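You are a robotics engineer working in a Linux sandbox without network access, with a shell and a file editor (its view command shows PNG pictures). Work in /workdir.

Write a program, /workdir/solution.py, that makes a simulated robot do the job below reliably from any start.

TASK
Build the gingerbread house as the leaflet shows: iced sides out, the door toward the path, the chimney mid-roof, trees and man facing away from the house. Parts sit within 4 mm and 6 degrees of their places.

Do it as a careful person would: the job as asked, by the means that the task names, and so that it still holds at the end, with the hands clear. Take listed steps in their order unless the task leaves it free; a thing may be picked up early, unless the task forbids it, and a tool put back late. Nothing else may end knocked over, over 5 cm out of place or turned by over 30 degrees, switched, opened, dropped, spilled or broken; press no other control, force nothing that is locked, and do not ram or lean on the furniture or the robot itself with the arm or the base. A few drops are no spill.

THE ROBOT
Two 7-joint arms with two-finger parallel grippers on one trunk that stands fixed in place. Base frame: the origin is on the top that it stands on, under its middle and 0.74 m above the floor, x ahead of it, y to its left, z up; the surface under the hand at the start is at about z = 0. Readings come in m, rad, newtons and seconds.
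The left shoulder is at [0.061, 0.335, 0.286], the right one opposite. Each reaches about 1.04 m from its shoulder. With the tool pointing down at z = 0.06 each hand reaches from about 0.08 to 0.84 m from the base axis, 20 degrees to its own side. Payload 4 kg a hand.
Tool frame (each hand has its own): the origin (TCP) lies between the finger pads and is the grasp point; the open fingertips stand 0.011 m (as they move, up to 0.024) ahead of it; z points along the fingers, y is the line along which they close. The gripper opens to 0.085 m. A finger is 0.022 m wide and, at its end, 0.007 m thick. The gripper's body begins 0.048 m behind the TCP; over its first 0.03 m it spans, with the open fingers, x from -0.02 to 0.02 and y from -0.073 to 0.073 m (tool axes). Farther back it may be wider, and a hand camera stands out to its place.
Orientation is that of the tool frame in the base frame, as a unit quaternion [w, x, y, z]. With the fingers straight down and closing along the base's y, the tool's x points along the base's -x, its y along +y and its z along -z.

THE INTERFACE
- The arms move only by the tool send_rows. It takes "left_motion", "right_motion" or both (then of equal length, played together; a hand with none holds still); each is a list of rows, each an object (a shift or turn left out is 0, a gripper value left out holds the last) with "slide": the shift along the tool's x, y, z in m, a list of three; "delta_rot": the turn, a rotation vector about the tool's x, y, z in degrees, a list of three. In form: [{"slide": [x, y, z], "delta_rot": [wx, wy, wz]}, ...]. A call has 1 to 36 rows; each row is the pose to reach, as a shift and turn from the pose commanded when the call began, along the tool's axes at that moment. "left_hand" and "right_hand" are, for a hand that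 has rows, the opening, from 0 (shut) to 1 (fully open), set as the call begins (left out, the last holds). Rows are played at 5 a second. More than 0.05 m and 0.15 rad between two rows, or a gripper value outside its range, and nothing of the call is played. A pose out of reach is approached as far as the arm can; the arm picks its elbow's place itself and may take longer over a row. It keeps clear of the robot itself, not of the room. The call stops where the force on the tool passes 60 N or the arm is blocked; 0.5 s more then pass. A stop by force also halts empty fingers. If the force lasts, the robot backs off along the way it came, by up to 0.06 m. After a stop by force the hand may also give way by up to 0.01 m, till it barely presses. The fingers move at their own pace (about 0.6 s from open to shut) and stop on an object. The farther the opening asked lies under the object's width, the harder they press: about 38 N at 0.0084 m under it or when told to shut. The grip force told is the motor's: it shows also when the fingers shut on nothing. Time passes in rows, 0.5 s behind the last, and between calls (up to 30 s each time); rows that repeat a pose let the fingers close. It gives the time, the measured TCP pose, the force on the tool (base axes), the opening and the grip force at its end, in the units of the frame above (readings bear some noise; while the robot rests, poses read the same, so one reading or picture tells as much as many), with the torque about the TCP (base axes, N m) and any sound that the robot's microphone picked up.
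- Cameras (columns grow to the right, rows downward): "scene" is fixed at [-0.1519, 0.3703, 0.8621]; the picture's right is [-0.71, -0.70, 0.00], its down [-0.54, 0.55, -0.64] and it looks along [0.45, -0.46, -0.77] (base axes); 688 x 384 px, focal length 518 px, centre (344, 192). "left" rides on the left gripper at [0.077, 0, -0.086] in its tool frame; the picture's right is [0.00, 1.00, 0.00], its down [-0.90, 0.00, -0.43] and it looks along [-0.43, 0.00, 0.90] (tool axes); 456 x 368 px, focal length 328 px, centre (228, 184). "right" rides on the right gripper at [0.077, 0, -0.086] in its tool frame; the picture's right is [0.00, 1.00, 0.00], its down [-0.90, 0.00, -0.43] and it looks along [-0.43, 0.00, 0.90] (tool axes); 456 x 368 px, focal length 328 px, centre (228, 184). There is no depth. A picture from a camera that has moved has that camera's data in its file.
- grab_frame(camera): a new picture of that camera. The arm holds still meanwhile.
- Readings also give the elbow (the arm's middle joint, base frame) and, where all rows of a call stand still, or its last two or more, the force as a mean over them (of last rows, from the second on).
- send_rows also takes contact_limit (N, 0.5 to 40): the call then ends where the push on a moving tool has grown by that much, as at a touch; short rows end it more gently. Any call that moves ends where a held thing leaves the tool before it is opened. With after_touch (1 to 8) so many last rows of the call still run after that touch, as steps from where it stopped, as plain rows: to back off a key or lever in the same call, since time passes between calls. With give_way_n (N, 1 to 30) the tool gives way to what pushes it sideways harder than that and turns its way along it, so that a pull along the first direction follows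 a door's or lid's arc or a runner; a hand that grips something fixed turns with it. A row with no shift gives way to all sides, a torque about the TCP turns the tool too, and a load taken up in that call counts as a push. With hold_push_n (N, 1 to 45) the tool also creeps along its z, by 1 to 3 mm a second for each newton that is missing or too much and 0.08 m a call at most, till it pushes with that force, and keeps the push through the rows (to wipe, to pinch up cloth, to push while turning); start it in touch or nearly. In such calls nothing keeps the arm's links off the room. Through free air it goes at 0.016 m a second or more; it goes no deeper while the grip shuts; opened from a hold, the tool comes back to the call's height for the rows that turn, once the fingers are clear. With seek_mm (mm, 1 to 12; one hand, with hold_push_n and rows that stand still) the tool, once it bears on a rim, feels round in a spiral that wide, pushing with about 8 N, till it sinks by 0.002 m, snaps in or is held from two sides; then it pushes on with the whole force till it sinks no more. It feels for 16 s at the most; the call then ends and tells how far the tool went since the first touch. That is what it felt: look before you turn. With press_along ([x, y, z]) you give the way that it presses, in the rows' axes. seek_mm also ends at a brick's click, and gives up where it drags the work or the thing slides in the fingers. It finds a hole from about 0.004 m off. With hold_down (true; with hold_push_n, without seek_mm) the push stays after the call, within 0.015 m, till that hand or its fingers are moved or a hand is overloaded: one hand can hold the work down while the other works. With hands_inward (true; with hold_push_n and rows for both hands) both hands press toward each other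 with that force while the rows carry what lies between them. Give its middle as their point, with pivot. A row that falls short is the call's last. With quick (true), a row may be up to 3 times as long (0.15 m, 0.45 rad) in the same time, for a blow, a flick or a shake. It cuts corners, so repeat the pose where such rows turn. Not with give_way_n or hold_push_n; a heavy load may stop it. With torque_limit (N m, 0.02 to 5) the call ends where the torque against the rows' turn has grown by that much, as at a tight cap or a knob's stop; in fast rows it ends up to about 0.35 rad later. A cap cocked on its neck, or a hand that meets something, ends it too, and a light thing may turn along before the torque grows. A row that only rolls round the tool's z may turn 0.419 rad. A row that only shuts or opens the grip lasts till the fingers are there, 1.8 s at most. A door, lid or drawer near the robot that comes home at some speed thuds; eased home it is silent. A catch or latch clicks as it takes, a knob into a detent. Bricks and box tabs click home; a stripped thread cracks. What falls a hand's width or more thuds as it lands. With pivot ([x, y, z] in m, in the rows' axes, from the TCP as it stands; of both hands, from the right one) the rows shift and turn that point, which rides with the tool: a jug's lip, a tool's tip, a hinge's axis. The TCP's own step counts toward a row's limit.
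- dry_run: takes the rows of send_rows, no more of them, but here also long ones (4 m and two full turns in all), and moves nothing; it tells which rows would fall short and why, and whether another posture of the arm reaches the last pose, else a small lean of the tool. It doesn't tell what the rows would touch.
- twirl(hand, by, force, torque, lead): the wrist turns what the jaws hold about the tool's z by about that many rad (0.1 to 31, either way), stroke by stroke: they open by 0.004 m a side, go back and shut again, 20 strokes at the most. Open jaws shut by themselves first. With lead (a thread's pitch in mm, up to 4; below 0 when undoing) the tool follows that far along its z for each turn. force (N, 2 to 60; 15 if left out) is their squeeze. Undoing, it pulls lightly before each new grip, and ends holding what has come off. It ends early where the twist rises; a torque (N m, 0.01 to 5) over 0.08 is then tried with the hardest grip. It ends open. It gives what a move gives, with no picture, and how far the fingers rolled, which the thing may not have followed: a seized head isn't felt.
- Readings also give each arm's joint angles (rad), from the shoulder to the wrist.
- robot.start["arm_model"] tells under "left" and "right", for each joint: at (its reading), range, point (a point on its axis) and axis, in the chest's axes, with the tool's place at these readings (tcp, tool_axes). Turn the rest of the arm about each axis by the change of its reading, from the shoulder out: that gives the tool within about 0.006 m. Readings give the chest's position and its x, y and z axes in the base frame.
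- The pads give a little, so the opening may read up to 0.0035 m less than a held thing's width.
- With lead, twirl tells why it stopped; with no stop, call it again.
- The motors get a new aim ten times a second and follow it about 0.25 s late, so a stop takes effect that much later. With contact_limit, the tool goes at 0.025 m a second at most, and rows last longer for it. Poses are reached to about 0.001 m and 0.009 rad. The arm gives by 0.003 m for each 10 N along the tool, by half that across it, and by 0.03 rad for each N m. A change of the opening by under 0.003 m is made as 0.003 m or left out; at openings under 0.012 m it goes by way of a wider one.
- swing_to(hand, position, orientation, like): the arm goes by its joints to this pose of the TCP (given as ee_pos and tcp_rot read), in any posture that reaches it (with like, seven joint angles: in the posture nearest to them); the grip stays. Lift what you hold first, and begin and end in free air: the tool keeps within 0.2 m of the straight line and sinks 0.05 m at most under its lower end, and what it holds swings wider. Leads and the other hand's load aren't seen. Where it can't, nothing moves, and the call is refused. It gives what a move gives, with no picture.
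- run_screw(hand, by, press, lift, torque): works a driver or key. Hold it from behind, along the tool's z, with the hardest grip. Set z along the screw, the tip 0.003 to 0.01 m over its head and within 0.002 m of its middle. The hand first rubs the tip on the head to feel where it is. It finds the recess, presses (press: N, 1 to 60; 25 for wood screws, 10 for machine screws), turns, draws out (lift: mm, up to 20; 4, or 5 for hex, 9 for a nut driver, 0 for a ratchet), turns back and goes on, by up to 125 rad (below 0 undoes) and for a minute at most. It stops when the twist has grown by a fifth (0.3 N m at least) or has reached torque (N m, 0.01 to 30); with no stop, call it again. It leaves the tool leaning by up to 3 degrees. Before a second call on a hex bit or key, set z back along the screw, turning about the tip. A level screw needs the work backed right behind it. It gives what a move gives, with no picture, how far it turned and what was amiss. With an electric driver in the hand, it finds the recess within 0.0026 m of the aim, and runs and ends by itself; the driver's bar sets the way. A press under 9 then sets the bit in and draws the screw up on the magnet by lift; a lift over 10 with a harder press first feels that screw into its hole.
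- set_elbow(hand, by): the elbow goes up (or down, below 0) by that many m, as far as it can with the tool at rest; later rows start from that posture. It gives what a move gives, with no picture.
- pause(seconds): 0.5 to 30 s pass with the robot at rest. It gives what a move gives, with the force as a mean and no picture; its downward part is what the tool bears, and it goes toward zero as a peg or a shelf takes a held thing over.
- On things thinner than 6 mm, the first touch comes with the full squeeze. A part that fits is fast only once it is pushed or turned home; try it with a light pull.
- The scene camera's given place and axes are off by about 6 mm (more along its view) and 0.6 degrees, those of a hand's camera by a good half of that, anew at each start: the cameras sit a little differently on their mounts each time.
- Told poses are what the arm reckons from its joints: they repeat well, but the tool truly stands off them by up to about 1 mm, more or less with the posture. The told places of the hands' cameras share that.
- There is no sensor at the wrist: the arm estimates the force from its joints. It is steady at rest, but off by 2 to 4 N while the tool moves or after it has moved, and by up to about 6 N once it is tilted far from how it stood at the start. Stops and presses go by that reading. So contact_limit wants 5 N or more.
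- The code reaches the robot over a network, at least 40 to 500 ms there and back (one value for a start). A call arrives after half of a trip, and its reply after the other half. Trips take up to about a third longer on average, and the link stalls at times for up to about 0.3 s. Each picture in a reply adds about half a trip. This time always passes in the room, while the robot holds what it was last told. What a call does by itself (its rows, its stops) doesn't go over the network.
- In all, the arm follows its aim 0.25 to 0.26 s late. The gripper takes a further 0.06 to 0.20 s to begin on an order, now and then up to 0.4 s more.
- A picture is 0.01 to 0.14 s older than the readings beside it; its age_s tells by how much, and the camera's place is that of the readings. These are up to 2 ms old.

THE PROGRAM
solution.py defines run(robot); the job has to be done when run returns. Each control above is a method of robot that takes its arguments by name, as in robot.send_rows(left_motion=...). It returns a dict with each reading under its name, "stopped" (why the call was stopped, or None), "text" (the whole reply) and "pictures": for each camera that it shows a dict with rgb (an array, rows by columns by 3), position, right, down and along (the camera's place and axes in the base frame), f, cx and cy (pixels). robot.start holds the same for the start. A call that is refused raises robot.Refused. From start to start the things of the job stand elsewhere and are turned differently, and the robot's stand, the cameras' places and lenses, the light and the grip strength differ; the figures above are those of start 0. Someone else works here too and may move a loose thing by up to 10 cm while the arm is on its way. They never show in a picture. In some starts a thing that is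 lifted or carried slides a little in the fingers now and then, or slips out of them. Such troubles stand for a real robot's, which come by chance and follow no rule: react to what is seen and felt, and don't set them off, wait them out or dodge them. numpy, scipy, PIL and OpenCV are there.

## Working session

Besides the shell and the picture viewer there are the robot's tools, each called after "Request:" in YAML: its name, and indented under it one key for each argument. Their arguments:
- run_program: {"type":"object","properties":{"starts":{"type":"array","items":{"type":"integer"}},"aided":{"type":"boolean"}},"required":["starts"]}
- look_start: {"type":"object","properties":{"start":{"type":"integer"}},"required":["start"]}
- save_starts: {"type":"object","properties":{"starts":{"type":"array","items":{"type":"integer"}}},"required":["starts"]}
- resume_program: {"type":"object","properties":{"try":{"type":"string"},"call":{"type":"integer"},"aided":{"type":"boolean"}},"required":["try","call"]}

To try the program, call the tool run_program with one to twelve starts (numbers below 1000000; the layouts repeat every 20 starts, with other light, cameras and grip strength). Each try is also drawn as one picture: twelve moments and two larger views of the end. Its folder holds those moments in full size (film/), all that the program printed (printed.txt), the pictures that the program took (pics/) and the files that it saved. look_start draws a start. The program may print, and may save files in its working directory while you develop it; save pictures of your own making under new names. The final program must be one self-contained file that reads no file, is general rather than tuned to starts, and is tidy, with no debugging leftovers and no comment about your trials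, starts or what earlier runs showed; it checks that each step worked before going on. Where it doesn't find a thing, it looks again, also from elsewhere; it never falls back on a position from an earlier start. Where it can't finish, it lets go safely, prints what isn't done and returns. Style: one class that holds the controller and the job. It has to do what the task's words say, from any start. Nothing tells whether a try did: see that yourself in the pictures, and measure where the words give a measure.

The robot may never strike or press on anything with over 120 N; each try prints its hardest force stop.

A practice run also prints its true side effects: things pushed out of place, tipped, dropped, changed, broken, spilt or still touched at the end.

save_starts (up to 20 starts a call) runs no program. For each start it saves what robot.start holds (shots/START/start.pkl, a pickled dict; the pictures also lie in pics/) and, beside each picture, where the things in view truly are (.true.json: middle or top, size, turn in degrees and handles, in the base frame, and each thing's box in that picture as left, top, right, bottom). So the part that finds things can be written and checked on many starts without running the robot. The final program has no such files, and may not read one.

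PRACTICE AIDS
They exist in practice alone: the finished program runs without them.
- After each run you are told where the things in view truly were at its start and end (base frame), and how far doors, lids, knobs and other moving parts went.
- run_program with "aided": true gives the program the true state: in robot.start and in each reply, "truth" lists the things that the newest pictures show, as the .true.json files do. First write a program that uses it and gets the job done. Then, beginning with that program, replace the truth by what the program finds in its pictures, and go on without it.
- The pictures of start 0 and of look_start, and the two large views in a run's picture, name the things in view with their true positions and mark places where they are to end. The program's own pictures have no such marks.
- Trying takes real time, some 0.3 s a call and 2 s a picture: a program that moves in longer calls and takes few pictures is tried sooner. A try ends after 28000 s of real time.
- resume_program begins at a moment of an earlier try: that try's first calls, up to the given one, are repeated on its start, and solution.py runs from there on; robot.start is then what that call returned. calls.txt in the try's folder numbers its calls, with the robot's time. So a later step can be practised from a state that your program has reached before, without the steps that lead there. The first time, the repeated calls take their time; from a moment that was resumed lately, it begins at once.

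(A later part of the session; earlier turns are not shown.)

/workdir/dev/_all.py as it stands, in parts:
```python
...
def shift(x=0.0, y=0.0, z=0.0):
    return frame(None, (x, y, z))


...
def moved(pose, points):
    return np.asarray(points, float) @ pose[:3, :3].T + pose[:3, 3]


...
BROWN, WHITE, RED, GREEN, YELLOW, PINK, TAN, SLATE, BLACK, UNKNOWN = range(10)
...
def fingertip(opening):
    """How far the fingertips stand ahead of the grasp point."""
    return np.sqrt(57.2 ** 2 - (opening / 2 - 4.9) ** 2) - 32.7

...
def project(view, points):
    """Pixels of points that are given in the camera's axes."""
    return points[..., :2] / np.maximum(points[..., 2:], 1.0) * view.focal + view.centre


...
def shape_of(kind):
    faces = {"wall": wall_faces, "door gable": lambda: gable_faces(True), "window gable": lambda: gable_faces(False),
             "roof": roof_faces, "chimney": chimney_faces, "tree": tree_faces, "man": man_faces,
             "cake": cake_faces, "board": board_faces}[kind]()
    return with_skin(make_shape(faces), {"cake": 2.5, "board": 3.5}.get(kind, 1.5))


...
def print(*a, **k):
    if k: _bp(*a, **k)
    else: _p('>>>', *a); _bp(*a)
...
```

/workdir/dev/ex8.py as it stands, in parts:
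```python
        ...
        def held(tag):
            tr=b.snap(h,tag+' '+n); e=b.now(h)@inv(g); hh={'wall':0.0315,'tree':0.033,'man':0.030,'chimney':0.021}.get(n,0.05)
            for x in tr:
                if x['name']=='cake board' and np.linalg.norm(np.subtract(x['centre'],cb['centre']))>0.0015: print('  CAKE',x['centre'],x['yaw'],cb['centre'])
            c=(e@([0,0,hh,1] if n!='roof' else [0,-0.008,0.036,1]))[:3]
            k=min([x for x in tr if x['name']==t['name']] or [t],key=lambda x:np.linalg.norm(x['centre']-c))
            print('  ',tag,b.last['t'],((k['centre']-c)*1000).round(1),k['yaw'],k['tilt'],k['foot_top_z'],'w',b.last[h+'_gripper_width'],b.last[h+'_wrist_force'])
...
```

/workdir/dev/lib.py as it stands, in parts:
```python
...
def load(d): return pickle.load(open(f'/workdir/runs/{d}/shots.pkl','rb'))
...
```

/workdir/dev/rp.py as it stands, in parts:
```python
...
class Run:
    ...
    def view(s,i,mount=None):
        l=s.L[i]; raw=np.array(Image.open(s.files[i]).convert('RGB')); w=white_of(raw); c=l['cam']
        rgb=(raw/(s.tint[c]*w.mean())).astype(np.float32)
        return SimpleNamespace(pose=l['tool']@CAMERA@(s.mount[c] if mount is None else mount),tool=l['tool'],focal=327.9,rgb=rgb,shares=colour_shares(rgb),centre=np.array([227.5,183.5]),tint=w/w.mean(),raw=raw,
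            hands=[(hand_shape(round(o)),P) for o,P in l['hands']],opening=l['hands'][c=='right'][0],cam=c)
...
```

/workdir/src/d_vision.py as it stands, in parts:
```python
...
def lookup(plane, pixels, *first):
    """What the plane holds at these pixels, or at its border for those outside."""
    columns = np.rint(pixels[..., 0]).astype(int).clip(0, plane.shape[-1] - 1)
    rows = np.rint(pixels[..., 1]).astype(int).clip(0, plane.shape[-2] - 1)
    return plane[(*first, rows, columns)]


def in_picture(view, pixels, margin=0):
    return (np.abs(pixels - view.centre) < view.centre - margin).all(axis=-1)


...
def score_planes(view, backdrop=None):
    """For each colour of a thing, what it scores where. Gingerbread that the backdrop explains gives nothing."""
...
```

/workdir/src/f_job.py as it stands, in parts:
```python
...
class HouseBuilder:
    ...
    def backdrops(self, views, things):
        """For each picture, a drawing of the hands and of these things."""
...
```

View /workdir/view/b.png

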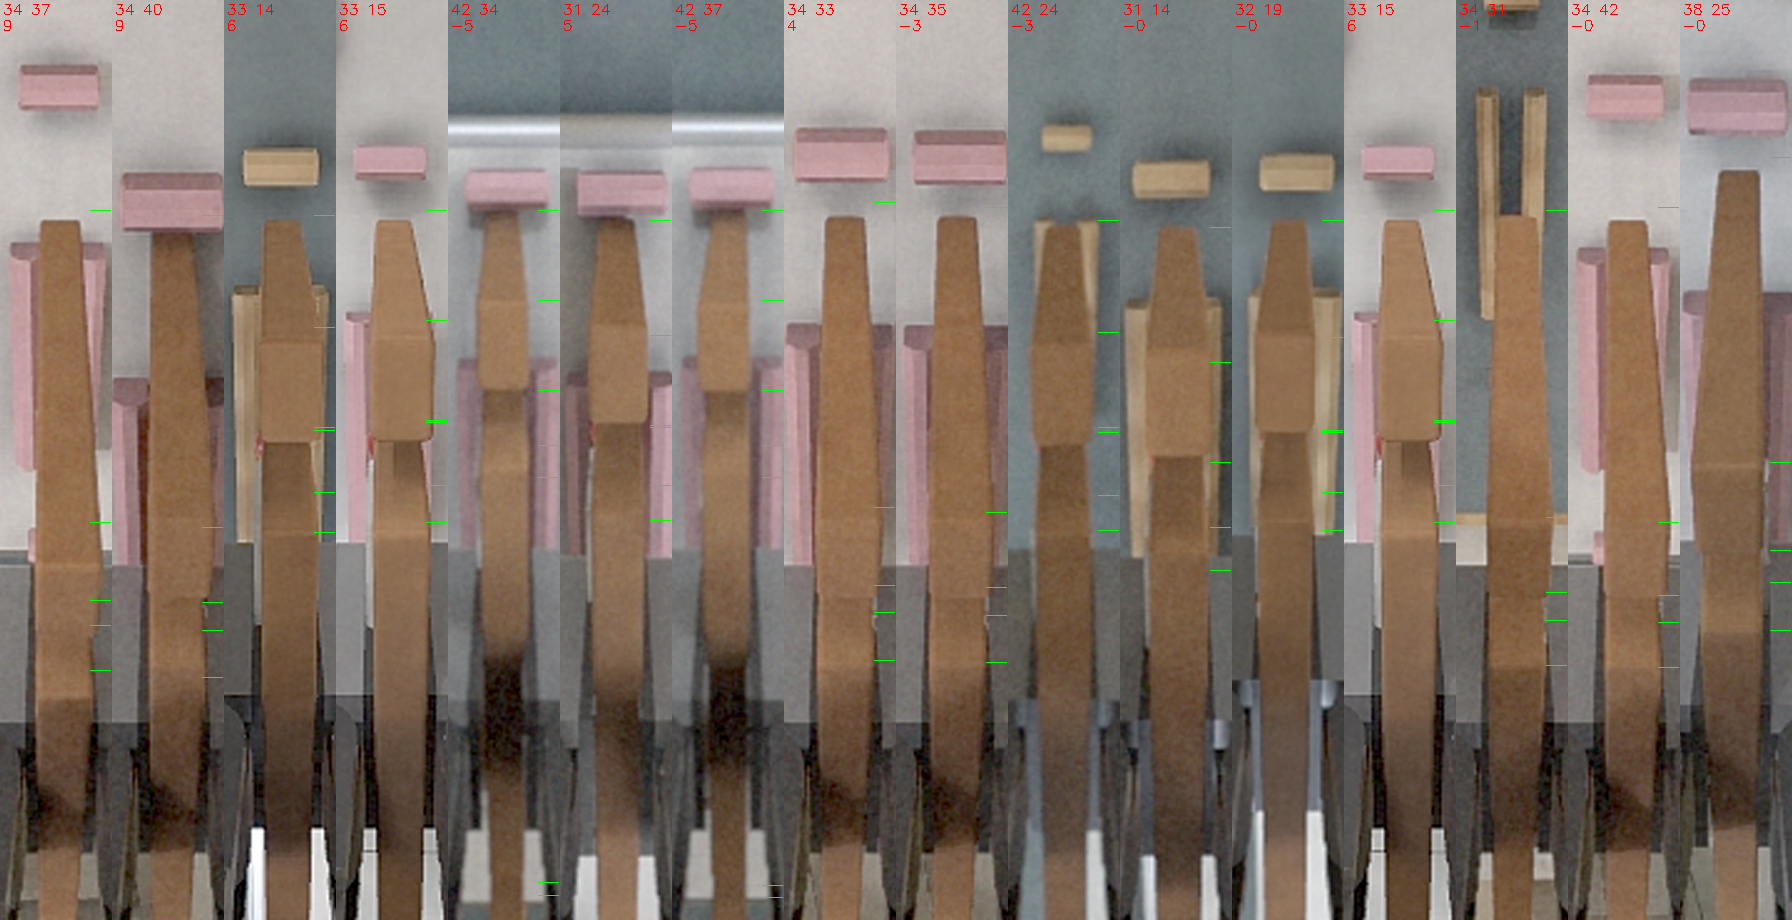

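View /workdir/view/a.png

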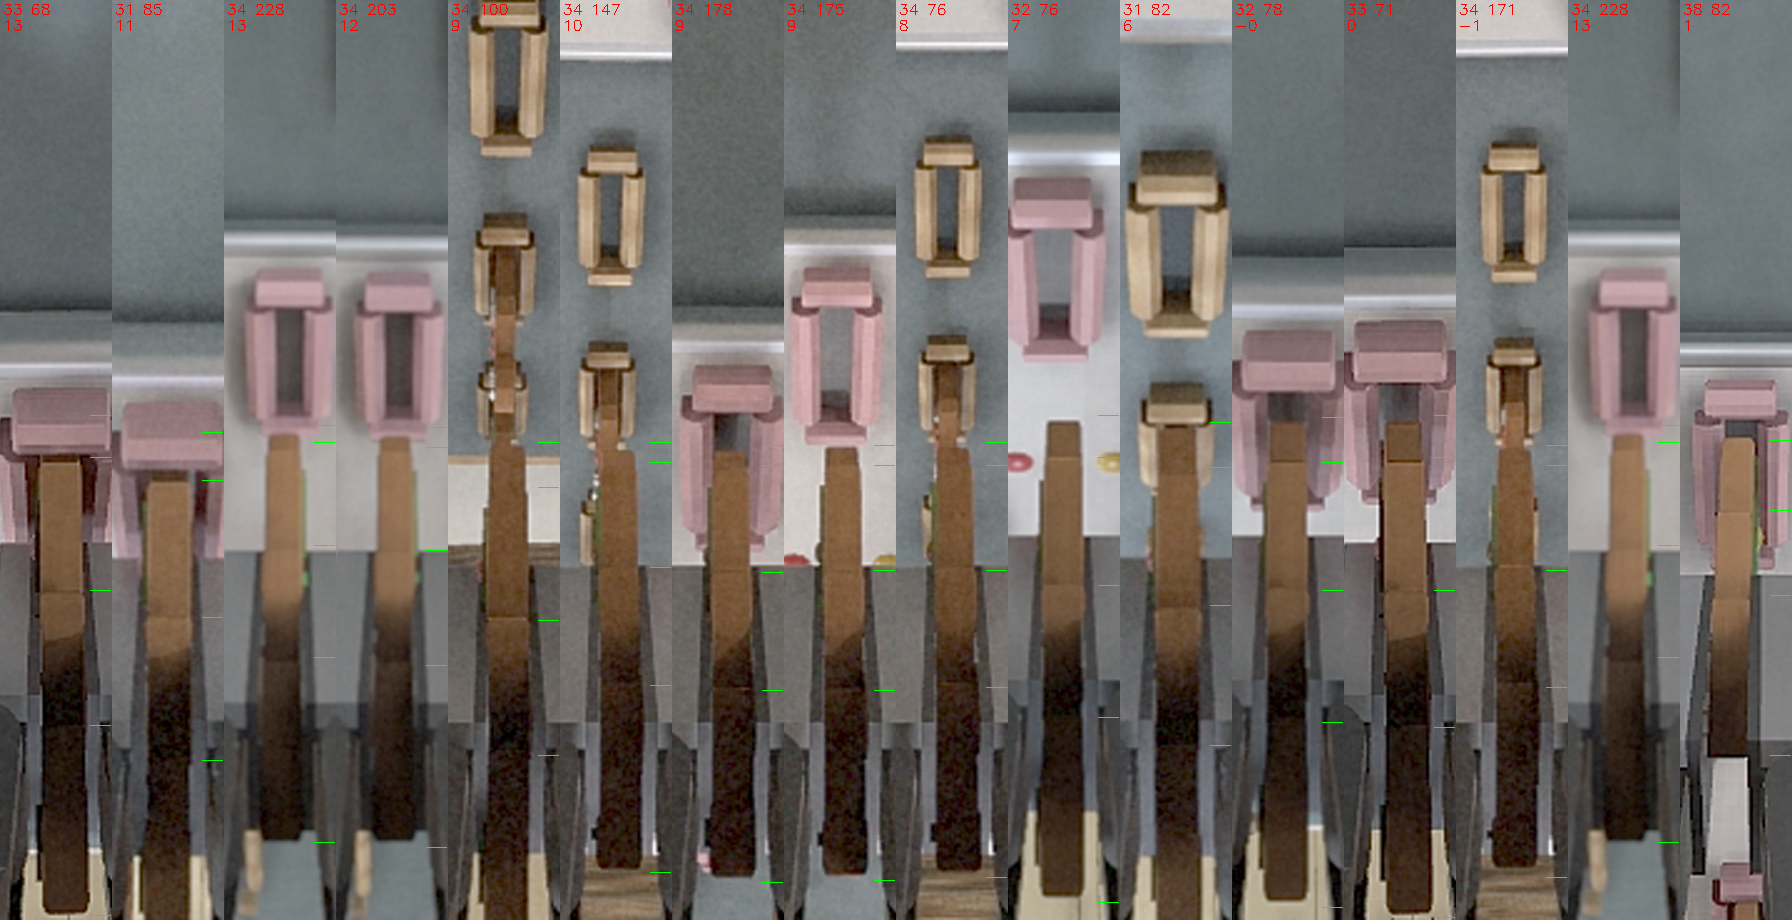

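```bash
cd /workdir && cat > dev/t23.py <<'E'
from dev.rp import *
D=pickle.load(open('/tmp/held.pkl','rb'))
def prep():
    RR={}; out=[]
    for x in D:
        R=RR.get(x['run']) or Run(x['run']); RR[x['run']]=R; l=R.L[x['i']]; g=SimpleNamespace(**l['grasp'])
        if abs(g.pose[1,1])<.9: continue
        v=R.view(x['i']); held=min((t for t in l['things'] if t[0]==x['kind']),key=lambda t:norm(t[1][:3,3]-v.tool[:3,3]))
        bd=HouseBuilder.backdrops(None,[v],[t for t in l['things'] if t is not held])[0]
        c=slice(178,278)
        out.append((x,g,v.pose,v.tool,v.rgb[:,c].astype(np.float16),score_planes(v,bd)[BROWN][:,c].astype(np.float16),v.opening))
    pickle.dump(out,open('/tmp/held2.pkl','wb'))
prep()
E
python -m dev.t23; cat > dev/t24.py <<'E'
from dev.rp import *
S=pickle.load(open('/tmp/held2.pkl','rb'))
K=dict(thr=2.0,cap=3.5,low=-.7,reg=.25,pen=4.,tol=2.,sx=1.2,sz=1.2,st=1.)
for a in sys.argv[1:]:
    if '=' in a: exec('K["%s"]=%s'%tuple(a.split('=')))
def cross(a,b): return a[...,0]*b[...,1]-a[...,1]*b[...,0]
def steps_map(view):
    grey=cv2.blur(np.sqrt(view.rgb.sum(axis=2)/3+.02),(9,1))
    slope=np.gradient(cv2.GaussianBlur(grey,(1,7),0,sigmaY=.8),axis=0)
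    sharp=np.abs(slope-cv2.blur(slope,(1,13)))
    noise=np.median(sharp)*1.5
    e=(sharp/noise-K['thr']).clip(K['low'],None)
    e=np.where(e>0,K['cap']*np.tanh(e/K['cap']),e)*(sharp>=cv2.dilate(sharp,np.ones((3,1))))+K['low']*(sharp<cv2.dilate(sharp,np.ones((3,1))))
    return np.max([np.roll(e,d,axis=0)-.5*(d/K['tol'])**2 for d in range(-5,6)],axis=0)
def slide(view,plane,kind,hold,tip):
    outline=shape_of(kind).faces[0][0]*(1,0,1); flat=outline[:,::2]; sides=np.roll(flat,-1,axis=0)-flat
    bend=1-(sides*np.roll(sides,1,axis=0)).sum(axis=1)/norm(sides,axis=1)/np.roll(norm(sides,axis=1),1)
    pads=view.tool@shift(z=tip-12); e=steps_map(view)
    plane=np.where(view.rgb[...,0]<.17,0,plane)
    ends=project(view,moved(inv(view.pose)@view.tool,[(0,0,-10),(40,0,60)])); rows=np.arange(368)
    line=np.c_[ends[0,0]+(rows-ends[0,1])*(ends[1,0]-ends[0,0])/(ends[1,1]-ends[0,1]),rows]
    brown=np.r_[0,lookup(cv2.blur(plane,(5,1)),line).cumsum()]
    def rate(slips):
        P=np.tile(np.eye(4),(len(slips),1,1)); P[:,:3,:3]=Rotation.from_rotvec(slips[:,2:]*(0,1,0),degrees=True).as_matrix(); P[:,0,3]=slips[:,0];P[:,2,3]=slips[:,1]
        P=pads@P@inv(pads)@view.tool@hold; seen=inv(view.pose)@P
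        px=project(view,outline@seen[:,:3,:3].transpose(0,2,1)+seen[:,None,:3,3])
        eye=inv(seen)[:,:3:2,3]; ray=flat-eye[:,None]
        den=cross(ray[:,:,None],sides)+1e-9; t=cross(ray,sides)[:,None]/den; u=cross(ray[:,None],ray[:,:,None])/den
        vis=~((t<.999)&(t>0)&(u>1e-4)&(u<1-1e-4)).any(axis=2)&in_picture(view,px,3)
        front=cross(ray,sides)>0; corner=(bend>.08)|(front!=np.roll(front,1,axis=1))
        sc=(lookup(e,px)*(vis&corner)).sum(axis=1)
        sc+=K['reg']*(np.interp(px[...,1].max(axis=1)+.5,np.arange(369),brown)-np.interp(px[...,1].min(axis=1)+.5,np.arange(369),brown))
        x,z,a=np.abs(slips.T)
        return sc-.5*(x/K['sx'])**2-np.minimum(.5*(z/K['sz'])**2,K['pen']+z/15)-np.minimum(.5*(a/K['st'])**2,K['pen']+a/5),P
    g=np.array(list(product(range(-3,4),range(-25,31),(0,-1,1,-2,2,-4,4,-6,6,-8,8,-10,10,-12,12,-14,14,-16,16))),float)
    sc,P=rate(g); return P[sc.argmax()],g[sc.argmax()]
rng=np.random.default_rng(0); res={}; t0=time.time()
for x,g,pose,tool,rgb,plane,w in S[::int(K.get('step',1))]:
    v=SimpleNamespace(pose=pose,tool=tool,rgb=np.pad(rgb.astype(np.float32),((0,0),(178,178),(0,0)),mode='reflect'),focal=327.9,centre=np.array([227.5,183.5]))
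    plane=np.pad(plane.astype(np.float32),((0,0),(178,178))); mid=shape_of(x['kind']).middle*(1,0,1)
    for mode in ('still','slid'):
        hold=shift(z=0 if mode=='still' else -rng.uniform(4,22))@inv(g.pose)
        P,s=slide(v,plane,x['kind'],hold,fingertip(g.width)); err=(moved(P,mid)-x['centre'])@tool[:3,:3]
        res.setdefault((x['kind'],mode),[]).append(err)
        if 'v' in sys.argv and abs(err[2])>4: print(mode,x['run'][-2:],x['i'],x['kind'],s,err,x['dev'],x['tilt'])
for k,e in sorted(res.items()):
    e=np.array(e); print(k,len(e),'mean',e.mean(0),'z pct',np.percentile(abs(e[:,2]),[50,75,90,100]),'n>4',(abs(e[:,2])>4).sum())
print(time.time()-t0)
E
python -m dev.t24 v
```

```text
slid 31 15 wall [ 1.  1. -2.] [ 0.42 -0.16 -7.65] [ 0.78  0.16 -0.2 ] 0
slid 31 25 wall [ 2.  0. -1.] [  3.32   0.15 -11.05] [-1.35 -0.15 -2.74] 1
slid 31 26 wall [ 0. 13. -1.] [ 1.2  -0.02 -4.89] [-1.11  0.02 -2.94] 0
slid 31 27 wall [ 0.  9. -1.] [ 1.13 -0.99 -4.92] [-1.07  0.99 -4.77] 0
still 31 74 chimney [ 0. 23.  0.] [-0.06 -1.22 22.81] [0.06 1.22 0.19] 0
slid 31 74 chimney [ 0. 27.  0.] [-0.06 -1.22 22.3 ] [0.06 1.22 0.19] 0
still 31 75 chimney [ 2. 30.  0.] [ 1.29 -1.06 29.64] [0.71 1.06 0.35] 2
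slid 31 75 chimney [ 2. 27.  0.] [ 1.29 -1.06 20.41] [0.71 1.06 0.35] 2
still 31 76 chimney [ 1. 30.  0.] [ 0.61 -1.4  29.71] [0.39 1.4  0.29] 1
slid 31 76 chimney [ 0.  1. -1.] [ -0.29  -1.4  -15.36] [0.39 1.4  0.29] 1
still 31 77 chimney [ 1. 30.  1.] [ 0.75 -1.49 30.11] [ 0.42  1.49 -0.11] 2
slid 31 77 chimney [ 1. 30.  0.] [ 0.58 -1.49 14.46] [ 0.42  1.49 -0.11] 2
still 31 78 chimney [-1. 23.  0.] [-1.37 -0.7  23.35] [ 0.37  0.7  -0.35] 1
slid 31 78 chimney [ 1. 30.  0.] [ 0.63 -0.7  15.27] [ 0.37  0.7  -0.35] 1
slid 31 85 tree [0. 0. 0.] [  1.28   1.34 -15.84] [-1.28 -1.34 -0.5 ] 0
slid 31 87 tree [ 0. 12. -1.] [ 1.56  0.83 -4.01] [-1.22 -0.83 -0.38] 1
slid 31 89 tree [0. 0. 0.] [ 2.64  0.96 -5.15] [-2.64 -0.96 -1.28] 0
slid 31 154 man [2. 0. 1.] [  2.27  -0.63 -12.35] [-0.06  0.63 -1.1 ] 0
slid 31 159 man [-1.  0.  0.] [-0.65 -1.15 -8.45] [-0.35  1.15 -1.99] 0
slid 32 19 wall [ 2.  0. -2.] [  2.56   0.97 -13.46] [-0.18 -0.97 -0.82] 0
slid 32 21 wall [-1. 18.  0.] [-2.34 -0.26  4.86] [ 1.34  0.26 -1.56] 0
slid 32 22 wall [ 2.  1. -1.] [ 1.05  0.07 -7.41] [ 1.07 -0.07 -1.67] 0
slid 32 64 chimney [1. 1. 0.] [ 1.76  1.53 -5.07] [-0.76 -1.53  1.13] 1
still 32 65 chimney [ 2. 30.  0.] [ 2.73  1.43 28.42] [-0.73 -1.43  1.58] 0
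slid 32 65 chimney [ 1. 30.  0.] [ 1.73  1.43 17.14] [-0.73 -1.43  1.58] 0
still 32 66 chimney [-1. 28.  0.] [-0.67  1.41 26.75] [-0.33 -1.41  1.25] 5
slid 32 66 chimney [ 1. 30. -1.] [ 1.23  1.41 21.18] [-0.33 -1.41  1.25] 5
slid 32 67 chimney [2. 1. 0.] [ 2.56  0.92 -5.86] [-0.56 -0.92  1.23] 15
still 32 69 chimney [ 0. 30.  0.] [-0.53  1.02 28.81] [ 0.53 -1.02  1.19] 1
slid 32 69 chimney [ 0. 30.  0.] [-0.53  1.02 19.44] [ 0.53 -1.02  1.19] 1
still 32 70 chimney [ 2. 30.  0.] [ 1.97  0.94 28.78] [ 0.03 -0.94  1.22] 1
still 32 71 chimney [ 2. 30.  0.] [ 2.03  1.84 29.17] [-0.03 -1.84  0.83] 0
slid 32 71 chimney [ 2. 30. -1.] [ 1.93  1.84 21.58] [-0.03 -1.84  0.83] 0
slid 33 23 wall [-1. 17. -1.] [-0.   -0.19  5.33] [-0.91  0.19 -0.61] 0
slid 33 24 wall [-1. 22. -1.] [-0.16  0.14  4.92] [-0.66 -0.14 -0.55] 1
still 33 57 chimney [-1. 24.  0.] [-1.47 -1.23 23.78] [0.47 1.23 0.22] 0
still 33 58 chimney [ 2. 30.  1.] [ 1.63 -1.01 29.38] [0.54 1.01 0.62] 0
slid 33 100 man [ 1.  1. -1.] [ 2.66 -0.68 -4.39] [-2.02  0.68  0.87] 3
slid 33 118 man [ 2. 18.  0.] [ 3.64 -0.15 -4.1 ] [-1.64  0.15  1.38] 3
slid 33 121 man [3. 1. 0.] [ 5.2  -0.74 -5.49] [-2.2   0.74  1.29] 5
slid 33 123 man [-2.  0. -1.] [  1.3   -0.83 -10.07] [-3.53  0.83 -1.68] 14
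slid 33 125 man [-1.  0.  0.] [  3.37  -0.61 -11.89] [-4.37  0.61 -2.23] 15
slid 34 24 wall [ 2.  1. -1.] [ 1.48  0.99 -7.05] [ 0.61 -0.99 -0.29] 0
slid 34 26 wall [ 2.  1. -1.] [ 0.86 -0.21 -7.01] [ 1.22  0.21 -0.05] 1
slid 34 27 wall [ 0. 10. -1.] [-2.43  0.28  5.67] [ 2.48 -0.28 -1.91] 4
slid 34 31 wall [ 1. -1.  1.] [ 0.07 -1.73 -9.3 ] [ 0.9   1.73 -0.88] 1
slid 34 32 wall [2. 1. 0.] [  0.55   0.2  -12.47] [ 1.45 -0.2  -1.08] 0
slid 34 33 wall [1. 2. 0.] [ -0.67   0.7  -11.43] [ 1.67 -0.7  -0.54] 1
slid 34 35 wall [2. 0. 0.] [  0.87   0.01 -13.79] [ 1.13 -0.01 -0.29] 0
slid 34 36 wall [1. 1. 0.] [-0.02  0.52 -7.02] [ 1.02 -0.52 -1.17] 4
slid 34 37 wall [1. 0. 1.] [-0.15 -0.08 -9.43] [ 1.08  0.08 -2.01] 2
slid 34 38 wall [ 1. -1.  2.] [ -0.61   0.74 -18.09] [ 1.21 -0.74 -1.62] 3
slid 34 39 wall [1. 0. 1.] [  0.     0.37 -14.3 ] [ 0.86 -0.37 -0.98] 0
slid 34 40 wall [0. 0. 0.] [ -0.43   0.32 -19.56] [ 0.43 -0.32 -1.71] 1
slid 34 41 wall [0. 0. 0.] [-1.33  0.38 -9.51] [ 1.33 -0.38 -1.14] 2
slid 34 42 wall [1. 2. 0.] [ -0.27   0.89 -10.22] [ 1.27 -0.89 -1.73] 1
slid 34 43 wall [ 1.  0. -1.] [ -0.34   0.47 -13.47] [ 1.47 -0.47 -1.22] 1
slid 34 44 wall [ 1. -9.  0.] [  0.26   0.54 -26.01] [ 0.74 -0.54 -2.25] 0
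still 34 100 tree [-1. 28.  0.] [-0.67  0.56 28.74] [-0.33 -0.56 -0.74] 0
slid 34 100 tree [ 2. 30.  0.] [ 2.33  0.56 25.33] [-0.33 -0.56 -0.74] 0
slid 38 17 wall [1. 2. 0.] [-0.26  0.54 -4.19] [ 1.26 -0.54 -1.1 ] 0
slid 38 21 wall [ 1. -2.  1.] [  0.7   -0.03 -22.75] [0.08 0.03 0.91] 0
slid 38 22 wall [1. 0. 4.] [  0.51   0.42 -19.56] [-0.31 -0.42  0.96] 1
slid 38 23 wall [  2. -13.   0.] [  2.3    0.56 -29.53] [-0.3  -0.56  0.51] 0
slid 38 24 wall [ 0. -1.  0.] [ -0.09   0.42 -23.02] [ 0.09 -0.42  0.76] 1
slid 38 25 wall [ 1. -1.  2.] [  0.22   0.66 -22.39] [ 0.31 -0.66  0.73] 0
still 38 26 wall [  0. -22.   0.] [ -0.18   0.15 -22.12] [ 0.18 -0.15  0.12] 0
slid 38 26 wall [0. 0. 4.] [ -0.9    0.15 -17.57] [ 0.18 -0.15  0.12] 0
still 38 66 chimney [ 3. 30. -1.] [ 4.42 -0.98 29.6 ] [-1.59  0.98  0.4 ] 0
slid 38 66 chimney [ 0. 25.  0.] [ 1.59 -0.98 20.49] [-1.59  0.98  0.4 ] 0
still 38 67 chimney [ 3. 30.  0.] [ 4.1  -0.83 29.26] [-1.1   0.83  0.74] 3
still 38 68 chimney [ 3. 30. -1.] [ 4.71 -0.75 29.5 ] [-1.88  0.75  0.5 ] 1
still 38 69 chimney [ 3. 30. -1.] [ 4.1  -0.67 29.64] [-1.27  0.67  0.35] 0
slid 38 69 chimney [ 1. 30.  0.] [ 2.27 -0.67 15.03] [-1.27  0.67  0.35] 0
slid 42 24 wall [2. 0. 0.] [ 0.77 -0.87 -4.62] [ 1.23  0.87 -0.51] 0
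slid 42 26 wall [ 1.  0. -1.] [ 0.17 -0.3  -5.39] [ 0.87  0.3  -0.19] 0
slid 42 27 wall [ 1.  2. -1.] [ 0.69  0.47 -7.85] [ 0.45 -0.47 -1.26] 0
slid 42 36 wall [2. 2. 0.] [ 1.19 -0.05 -6.96] [0.81 0.05 2.66] 1
slid 42 37 wall [2. 1. 0.] [ 1.55 -0.77 -5.95] [0.45 0.77 1.63] 0
('chimney', 'slid') 24 mean [ 0.87 -0.08  6.41] z pct [ 5.46 17.72 20.97 22.3 ] n>4 13
('chimney', 'still') 24 mean [ 1.18 -0.08 18.42] z pct [27.59 29.41 29.64 30.11] n>4 16
('door gable', 'slid') 31 mean [ 0.32  0.13 -0.28] z pct [1.05 1.52 3.63 3.96] n>4 0
('door gable', 'still') 31 mean [0.08 0.13 0.36] z pct [0.53 0.93 1.21 1.98] n>4 0
('man', 'slid') 37 mean [ 1.74 -0.75 -2.33] z pct [ 1.79  3.75  6.68 12.35] n>4 7
('man', 'still') 37 mean [ 1.03 -0.75  0.3 ] z pct [0.92 1.56 2.3  2.92] n>4 0
('tree', 'slid') 66 mean [-0.25  0.2   0.69] z pct [ 1.22  1.82  2.38 25.33] n>4 4
('tree', 'still') 66 mean [-0.58  0.2   1.47] z pct [ 1.21  1.93  2.19 28.74] n>4 1
('wall', 'slid') 68 mean [-0.22  0.09 -5.61] z pct [ 4.87  9.69 18.53 29.53] n>4 37
('wall', 'still') 68 mean [-0.9   0.09  0.39] z pct [ 0.98  1.68  2.57 22.12] n>4 1
('window gable', 'slid') 24 mean [-0.16 -0.2   0.25] z pct [0.57 0.95 1.03 1.82] n>4 0
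('window gable', 'still') 24 mean [ 0.03 -0.2   0.09] z pct [0.51 0.88 1.11 1.3 ] n>4 0
34.1817991733551
```

```bash
cd /workdir && for r in 32 38; do W=200 ./lg 016_start$r '.' | sed -n '/PLAN chimney/,/PLAN tree/p' | head -40; done; W=200 ./lg 016_start34 '.' | sed -n '/PLAN wall/,/PLAN door/p' | head -70
```

```text
[446.2 c189] PLAN chimney [327.3 -326. 12.6 0.7 0.2 -55.6] left grasp [-6.5 0. 45.5 178.5 0. 23.5] w 23.8 cost 0.38 
[457.4 c194] refit L62 chimney [0.4 0. 0.5 -0. -0.8 0.3] sup 0.97 share 0.41 len 51 ERR [1.3 -0.2 1.3] yaw -55.4/-55.0 tilt 0
[462.8 c196] fingers left ask 21.0 w 22.8 F 7.0
[465.4 c199] held L63 chimney [-0.7 0.3 0.9 -0.4 -0. 0.3] sup 0.99 len 36 w 22.8 ERR [0.8 -0.2 0.8] yaw -55.8/-56.0 tilt 0
[474.6 c202] held L64 chimney [-0.7 0.2 0.8 -0.5 -0.3 -0.2] sup 0.94 len 18 w 22.8 ERR [1.9 -0.1 0.3] yaw 90.9/91.0 tilt 1
[474.6 c202] cake [-0.3 0.2 0. 0. 0. 0.1] sup 0.95 len 786 ERR [2.1 0.2 0.] yaw -89.2/-89.0 tilt 0
[476.7 c204] held L65 chimney [-1.7 0.3 2.9 1.7 -5.3 1.1] sup 0.94 len 17 w 22.8 ERR [1. -2.9 -2.] yaw 90.4/91.0 tilt 0
[476.7 c204] cake [0.1 0. 0. 0. 0. 0.1] sup 0.95 len 841 ERR [2.2 0. 0.] yaw -89.1/-89.0 tilt 0
[478.2 c206] held L66 chimney [4.4 -0. -6.5 -0.3 -14.6 0.2] sup 0.98 len 18 w 22.8 ERR [1.3 -4.4 7.5] yaw 91.0/92.0 tilt 5
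[478.2 c206] cake [-0.4 0.2 0. 0. 0. 0.] sup 0.97 len 807 ERR [2.3 0.4 0.] yaw -89.1/-89.0 tilt 0
[480.0 c208] held L67 chimney [-1.4 -0. 3.9 -0.2 -15.8 0.5] sup 0.94 len 17 w 22.8 ERR [1. -5.8 -5.3] yaw 90.6/91.0 tilt 15
[480.0 c208] cake [0.2 0. 0. 0. 0. 0.1] sup 0.96 len 777 ERR [2.3 0.2 0.] yaw -89.0/-89.0 tilt 0
[483.6 c210] held L68 chimney [-0.2 0.1 -0.7 -0.7 0.6 0.2] sup 0.78 len 25 w 23.2 ERR [1.8 -0.9 2.] yaw 91.2/91.0 tilt 17
[483.6 c210] miss set_in 3.28 [-5.4 0.6 6.4 -25.6 0.9 -178.]
[486.8 c213] held L69 chimney [-1.7 0.5 1.7 0.6 1.6 0.4] sup 0.94 len 18 w 23.2 ERR [1.3 -1.3 -0.9] yaw 91.2/91.0 tilt 1
[486.8 c213] cake [1.5 -0.3 0. 0. 0. 0.] sup 0.92 len 794 ERR [2. -1.2 0.] yaw -89.0/-89.0 tilt 0
[489.0 c215] held L70 chimney [-1. 0.5 0.7 0.4 2. 0.4] sup 0.96 len 18 w 23.2 ERR [1.3 -0.2 0.5] yaw 90.7/91.0 tilt 1
[489.0 c215] cake [0.2 -0. 0. 0. 0. -0.] sup 0.93 len 865 ERR [2. -1.4 0.] yaw -89.1/-89.0 tilt 0
[492.6 c217] held L71 chimney [-0.9 0.2 0.2 0. 1.9 0.2] sup 0.95 len 17 w 23.2 ERR [2.1 -0.1 0.6] yaw 91.1/91.0 tilt 0
[492.6 c217] miss set_in 0.13 [0.2 0.1 -0. 0.1 1. -179.9]
[501.1 c222] cake [-0.7 0.2 0. 0. 0. -0.1] sup 0.94 len 1977 ERR [2.2 -0.7 0.] yaw -89.2/-89.0 tilt 0
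[501.1 c222] refit L73 chimney [0.5 -0.3 1.2 0.3 -0. -0.3] sup 1.00 share 0.50 len 115 ERR [1.4 -0.6 1.9] yaw 90.8/91.0 tilt 0
[501.1 c222] miss check 0.39 [0.4 0.2 1.2 -0. -0.6 180.]
[501.1 c222] PLAN tree [248.1 -191.1 10.8 0.4 0. -89.2] right grasp [-4.7 0. 40.7 0. 150. 0.] w 5.8 cost 0.75 
[440.3 c190] PLAN chimney [306.9 -257.7 11.7 0.8 -1.6 128.2] left grasp [0. 0. 43.2 0. 180. 0.] w 23.8 cost 0.00 
[451.7 c195] refit L64 chimney [-1.6 0.7 0.2 0.5 1.3 0.7] sup 0.98 share 0.55 len 61 ERR [0.1 -0.5 0.1] yaw 129.0/-51.0 tilt 0
[458.0 c197] fingers left ask 21.0 w 23.2 F 6.3
[461.3 c200] held L65 chimney [-0.7 -0. 0.4 -0.2 0.4 -0.5] sup 0.96 len 39 w 23.2 ERR [-0.1 -0.6 -0.8] yaw 129.6/-51.0 tilt 0
[466.5 c202] held L66 chimney [1.1 -0.2 -1.8 -0.9 2.6 -1.2] sup 0.94 len 22 w 23.2 ERR [0.6 -3.8 2.2] yaw 87.8/-93.0 tilt 0
[466.5 c202] cake [0.7 0.2 0. 0. 0. 0.] sup 0.92 len 918 ERR [1.1 -1.8 0.] yaw -93.1/-94.0 tilt 0
[469.1 c204] held L67 chimney [-0.9 -0.1 0.6 -0.3 0.3 -0.5] sup 0.95 len 17 w 23.2 ERR [0.8 -0.4 0.1] yaw 85.9/-94.0 tilt 3
[469.1 c204] cake [-0.2 -0.2 0. 0. 0. -0.] sup 0.90 len 890 ERR [0.8 -1.6 0.] yaw -93.1/-94.0 tilt 0
[471.1 c206] held L68 chimney [-0.9 0. 0.6 0. 0.2 -0.4] sup 0.97 len 17 w 23.2 ERR [0.7 -1.1 -0.1] yaw 86.8/-93.0 tilt 1
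[471.1 c206] cake [-0.2 -0.1 0. 0. 0. -0.] sup 0.91 len 899 ERR [0.8 -1.4 0.] yaw -93.1/-94.0 tilt 0
[475.2 c208] held L69 chimney [-0.6 -0.1 0.2 -0.3 0.4 -0.5] sup 1.00 len 17 w 23.2 ERR [0.6 -0.9 0.1] yaw 87.0/-93.0 tilt 0
[475.2 c208] miss set_in 0.29 [0.8 -0.1 -0.5 0.5 -0.5 -179.9]
[484.4 c213] cake [0.1 0.2 0. 0. 0. -0.] sup 0.93 len 1906 ERR [1. -1.6 0.] yaw -93.1/-94.0 tilt 0
[484.4 c213] refit L71 chimney [0.7 -0.5 0.3 -0.5 0.2 -0.1] sup 1.01 share 0.58 len 108 ERR [0.9 -1.1 0.4] yaw 86.8/-94.0 tilt 0
[484.4 c213] miss check 0.10 [-0.1 0. -0.3 -0.7 -0.3 180.]
[484.4 c213] PLAN tree [256.9 -119.9 11.9 -0.9 0.3 -85.] right grasp [-4.1 0. 48.1 0. 165. 0.] w 5.8 cost 0.38 
[183.9 c58] PLAN wall [236.5 215. 11.7 -0.3 -0. -92.9] right grasp [0. 0. 46.9 0. 180. 0.] w 5.8 cost 0.00 
[231.1 c65] refit L23 wall [-0.1 0. -0. -0.1 0.2 -0.2] sup 0.83 share 0.66 len 110 ERR [1.7 0.2 -1.2] yaw -93.1/-93.0 tilt 0
[236.8 c67] fingers right ask 4.5 w 5.6 F 4.9
[240.1 c70] held L24 wall [-0.1 -0.1 1.1 -0.3 0.5 0.2] sup 0.96 len 60 w 5.6 ERR [1. -0.6 -1.4] yaw -93.1/-93.0 tilt 0
[246.5 c73] held L25 wall [0.1 -0. -3.1 -0.2 1.2 0.1] sup 0.99 len 57 w 5.6 ERR [1.1 0.1 2.2] yaw -2.7/-3.0 tilt 0
[246.5 c73] cake [-0. 0.2 0. 0. 0. 0.] sup 0.95 len 420 ERR [1.2 -0.1 0.] yaw -93.0/-93.0 tilt 0
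[248.4 c75] held L26 wall [0.1 -0. 0.2 -0.2 0.4 0.1] sup 0.93 len 58 w 5.6 ERR [1. -0.2 -0.2] yaw -3.3/-3.0 tilt 1
[248.4 c75] cake [0. -0.3 0. 0. 0. 0.] sup 0.96 len 300 ERR [1. -0.1 0.] yaw -93.0/-93.0 tilt 0
[250.9 c76] STOP touch row 8 [[0.0, 0.3, -1.0]]
[250.9 c77] held L27 wall [0.5 0.1 0.9 0.2 -0.5 0.1] sup 0.90 len 56 w 5.6 ERR [2.2 0.2 -2.8] yaw -2.8/-3.0 tilt 4
[250.9 c77] miss set_in 0.62 [0.3 -0.2 2. -0.2 -1.6 0.1]
[265.9 c84] cake [-0.3 0.2 0. 0. 0. -0.1] sup 0.88 len 884 ERR [1.2 1.1 0.] yaw -93.0/-93.0 tilt 0
[265.9 c84] refit L29 wall [-1.4 0.7 -2.2 0.5 1.4 0.1] sup 0.93 share 0.67 len 300 ERR [1.7 0.6 -1.1] yaw -2.7/-3.0 tilt 0
[265.9 c84] miss check 0.16 [-0.5 -0. -0.3 0.3 -0.2 0.3]
[265.9 c84] PLAN wall [296.6 212.1 12.1 -0. -0.1 -93.] right grasp [5.1 0. 50.2 178.5 0. -23.5] w 5.8 cost 0.38 
[272.2 c88] refit L30 wall [-0.8 0.2 -0.2 -0.2 -0.1 0.] sup 0.84 share 0.68 len 120 ERR [1.9 1. -1.] yaw -93.0/-93.0 tilt 0
[277.9 c90] fingers right ask 4.5 w 5.6 F 5.6
[281.2 c93] held L31 wall [-0.2 -0.1 0.4 -0.3 0.5 0.1] sup 0.99 len 53 w 5.6 ERR [1.8 1.2 -1.] yaw -93.3/-93.0 tilt 1
[295.7 c97] held L32 wall [-0.1 -0. -0. -0.2 0.2 0.1] sup 0.94 len 54 w 5.6 ERR [1.7 0.1 -0.6] yaw 177.1/177.0 tilt 0
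[295.7 c97] cake [0.1 0. 0. 0. 0. -0.] sup 0.93 len 260 ERR [1.2 1. 0.] yaw -93.0/-93.0 tilt 0
[297.7 c99] held L33 wall [0.1 -0.1 -4.4 -0.3 1. 0.2] sup 0.98 len 51 w 5.6 ERR [0.2 0.7 4.1] yaw 177.0/177.0 tilt 1
[297.7 c99] cake [-0. 0. 0. 0. 0. -0.] sup 0.89 len 253 ERR [1.2 1. 0.] yaw -93.0/-93.0 tilt 0
[299.0 c101] held L34 wall [-0. -0. -0.4 -0.3 0. 0.1] sup 0.99 len 55 w 5.6 ERR [1.2 0.6 0.2] yaw 177.0/177.0 tilt 1
[299.0 c101] cake [0.3 -0.3 0. 0. 0. -0.] sup 0.92 len 249 ERR [0.9 0.7 0.] yaw -93.1/-93.0 tilt 0
[300.4 c103] held L35 wall [0.1 -0. 3.6 -0.5 -1.2 0.2] sup 0.92 len 58 w 5.6 ERR [2.4 -0. -3.4] yaw 177.0/177.0 tilt 0
[300.4 c103] cake [-0.3 0.1 0. 0. 0. 0.] sup 0.89 len 263 ERR [1.1 1. 0.] yaw -93.0/-93.0 tilt 0
[303.6 c104] STOP touch row 11 [[0.2, -0.2, -0.3]]
[303.6 c105] held L36 wall [-0.5 0. -3.3 0. 1.1 0.2] sup 0.93 len 53 w 5.6 ERR [0.6 0.5 2.4] yaw 176.9/177.0 tilt 4
[303.6 c105] miss set_in 1.87 [0.4 -0.2 6.1 0.8 -2.3 -0.]
[306.8 c108] held L37 wall [0.7 0.1 -11.3 -0. 1.1 -0.3] sup 0.87 len 44 w 5.6 ERR [-2.5 0.1 8.9] yaw 177.3/177.0 tilt 2
[306.8 c108] cake [-0. 0. 0. 0. 0. 0.1] sup 0.92 len 247 ERR [1.1 0. 0.] yaw -93.0/-93.0 tilt 0
[308.9 c110] held L38 wall [-0.2 0.1 0. 0. -0.7 0.1] sup 0.99 len 56 w 5.6 ERR [2.1 0.7 -1.1] yaw 177.0/177.0 tilt 3
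[308.9 c110] cake [0. -0.1 0. 0. 0. -0.1] sup 0.88 len 247 ERR [1. -0. 0.] yaw -93.1/-93.0 tilt 0
[310.4 c112] held L39 wall [-0.1 0.1 -0.6 -0.1 -0.9 0.1] sup 0.92 len 56 w 5.6 ERR [1.3 0.4 -0.1] yaw 176.7/177.0 tilt 0
[310.4 c112] cake [-0.2 -0.1 0. 0. 0. 0.1] sup 0.92 len 266 ERR [0.9 0.1 0.] yaw -93.0/-93.0 tilt 0
[313.5 c113] STOP touch row 11 [[-0.8, -1.3, -0.1]]
[313.5 c114] held L40 wall [-0.3 0.2 -10.5 0.3 0.9 -0.] sup 0.96 len 46 w 5.6 ERR [-1.7 0.6 8.7] yaw 176.7/177.0 tilt 1
[313.5 c114] miss set_in 2.97 [2.6 0. 9.5 0.7 -1.8 -0.3]
[316.5 c117] held L41 wall [-0.2 0.2 -0.5 0.2 -0.5 0.1] sup 0.97 len 54 w 5.6 ERR [1.9 0.4 -0.1] yaw 176.7/177.0 tilt 2
[316.5 c117] cake [0.1 0.4 0. 0. 0. 0.] sup 0.92 len 249 ERR [1.3 0. 0.] yaw -93.0/-93.0 tilt 0
[317.8 c119] held L42 wall [-0.2 0.1 -0.8 0.2 -0.5 0.1] sup 0.92 len 56 w 5.6 ERR [1.9 0.8 -0.5] yaw 177.2/177.0 tilt 1
[317.8 c119] cake [-0.1 -0. 0. 0. 0. -0.1] sup 0.95 len 260 ERR [1.2 0.1 0.] yaw -93.0/-93.0 tilt 0
[319.8 c121] held L43 wall [-0.3 0.2 -0.5 0.2 -0.3 0.] sup 0.99 len 53 w 5.6 ERR [2.1 0.5 -0.2] yaw 177.3/177.0 tilt 1
[319.8 c121] cake [0.1 -0.2 0. 0. 0. 0.1] sup 0.91 len 263 ERR [1. 0.1 0.] yaw -93.0/-93.0 tilt 0
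[322.8 c122] STOP touch row 10 [[-0.4, 0.4, -0.3]]
[322.8 c123] held L44 wall [-0.4 0.2 -0.9 0.4 -0.4 -0.] sup 0.99 len 49 w 5.6 ERR [1.6 0.6 -1.] yaw 176.9/177.0 tilt 0
[322.8 c123] miss set_in 0.13 [0.4 -0.1 -0.2 0.4 -0. -0.1]
[330.9 c128] cake [0.2 0.2 0. 0. 0. -0.1] sup 0.89 len 744 ERR [1.2 -0.2 0.] yaw -93.0/-93.0 tilt 0
[330.9 c128] refit L46 wall [-0.1 0.4 0.1 -0.4 0.2 -0.1] sup 0.91 share 0.61 len 314 ERR [1.6 0. -0.9] yaw 176.8/177.0 tilt 0
[330.9 c128] miss check 0.18 [0.6 0.2 -0.1 -0. 0.2 -0.2]
[330.9 c128] PLAN door gable [361.8 214.3 11.4 0.1 0.4 -92.9] left grasp [0. 0. 83.8 0. 180. 0.] w 5.8 cost 0.00 
```

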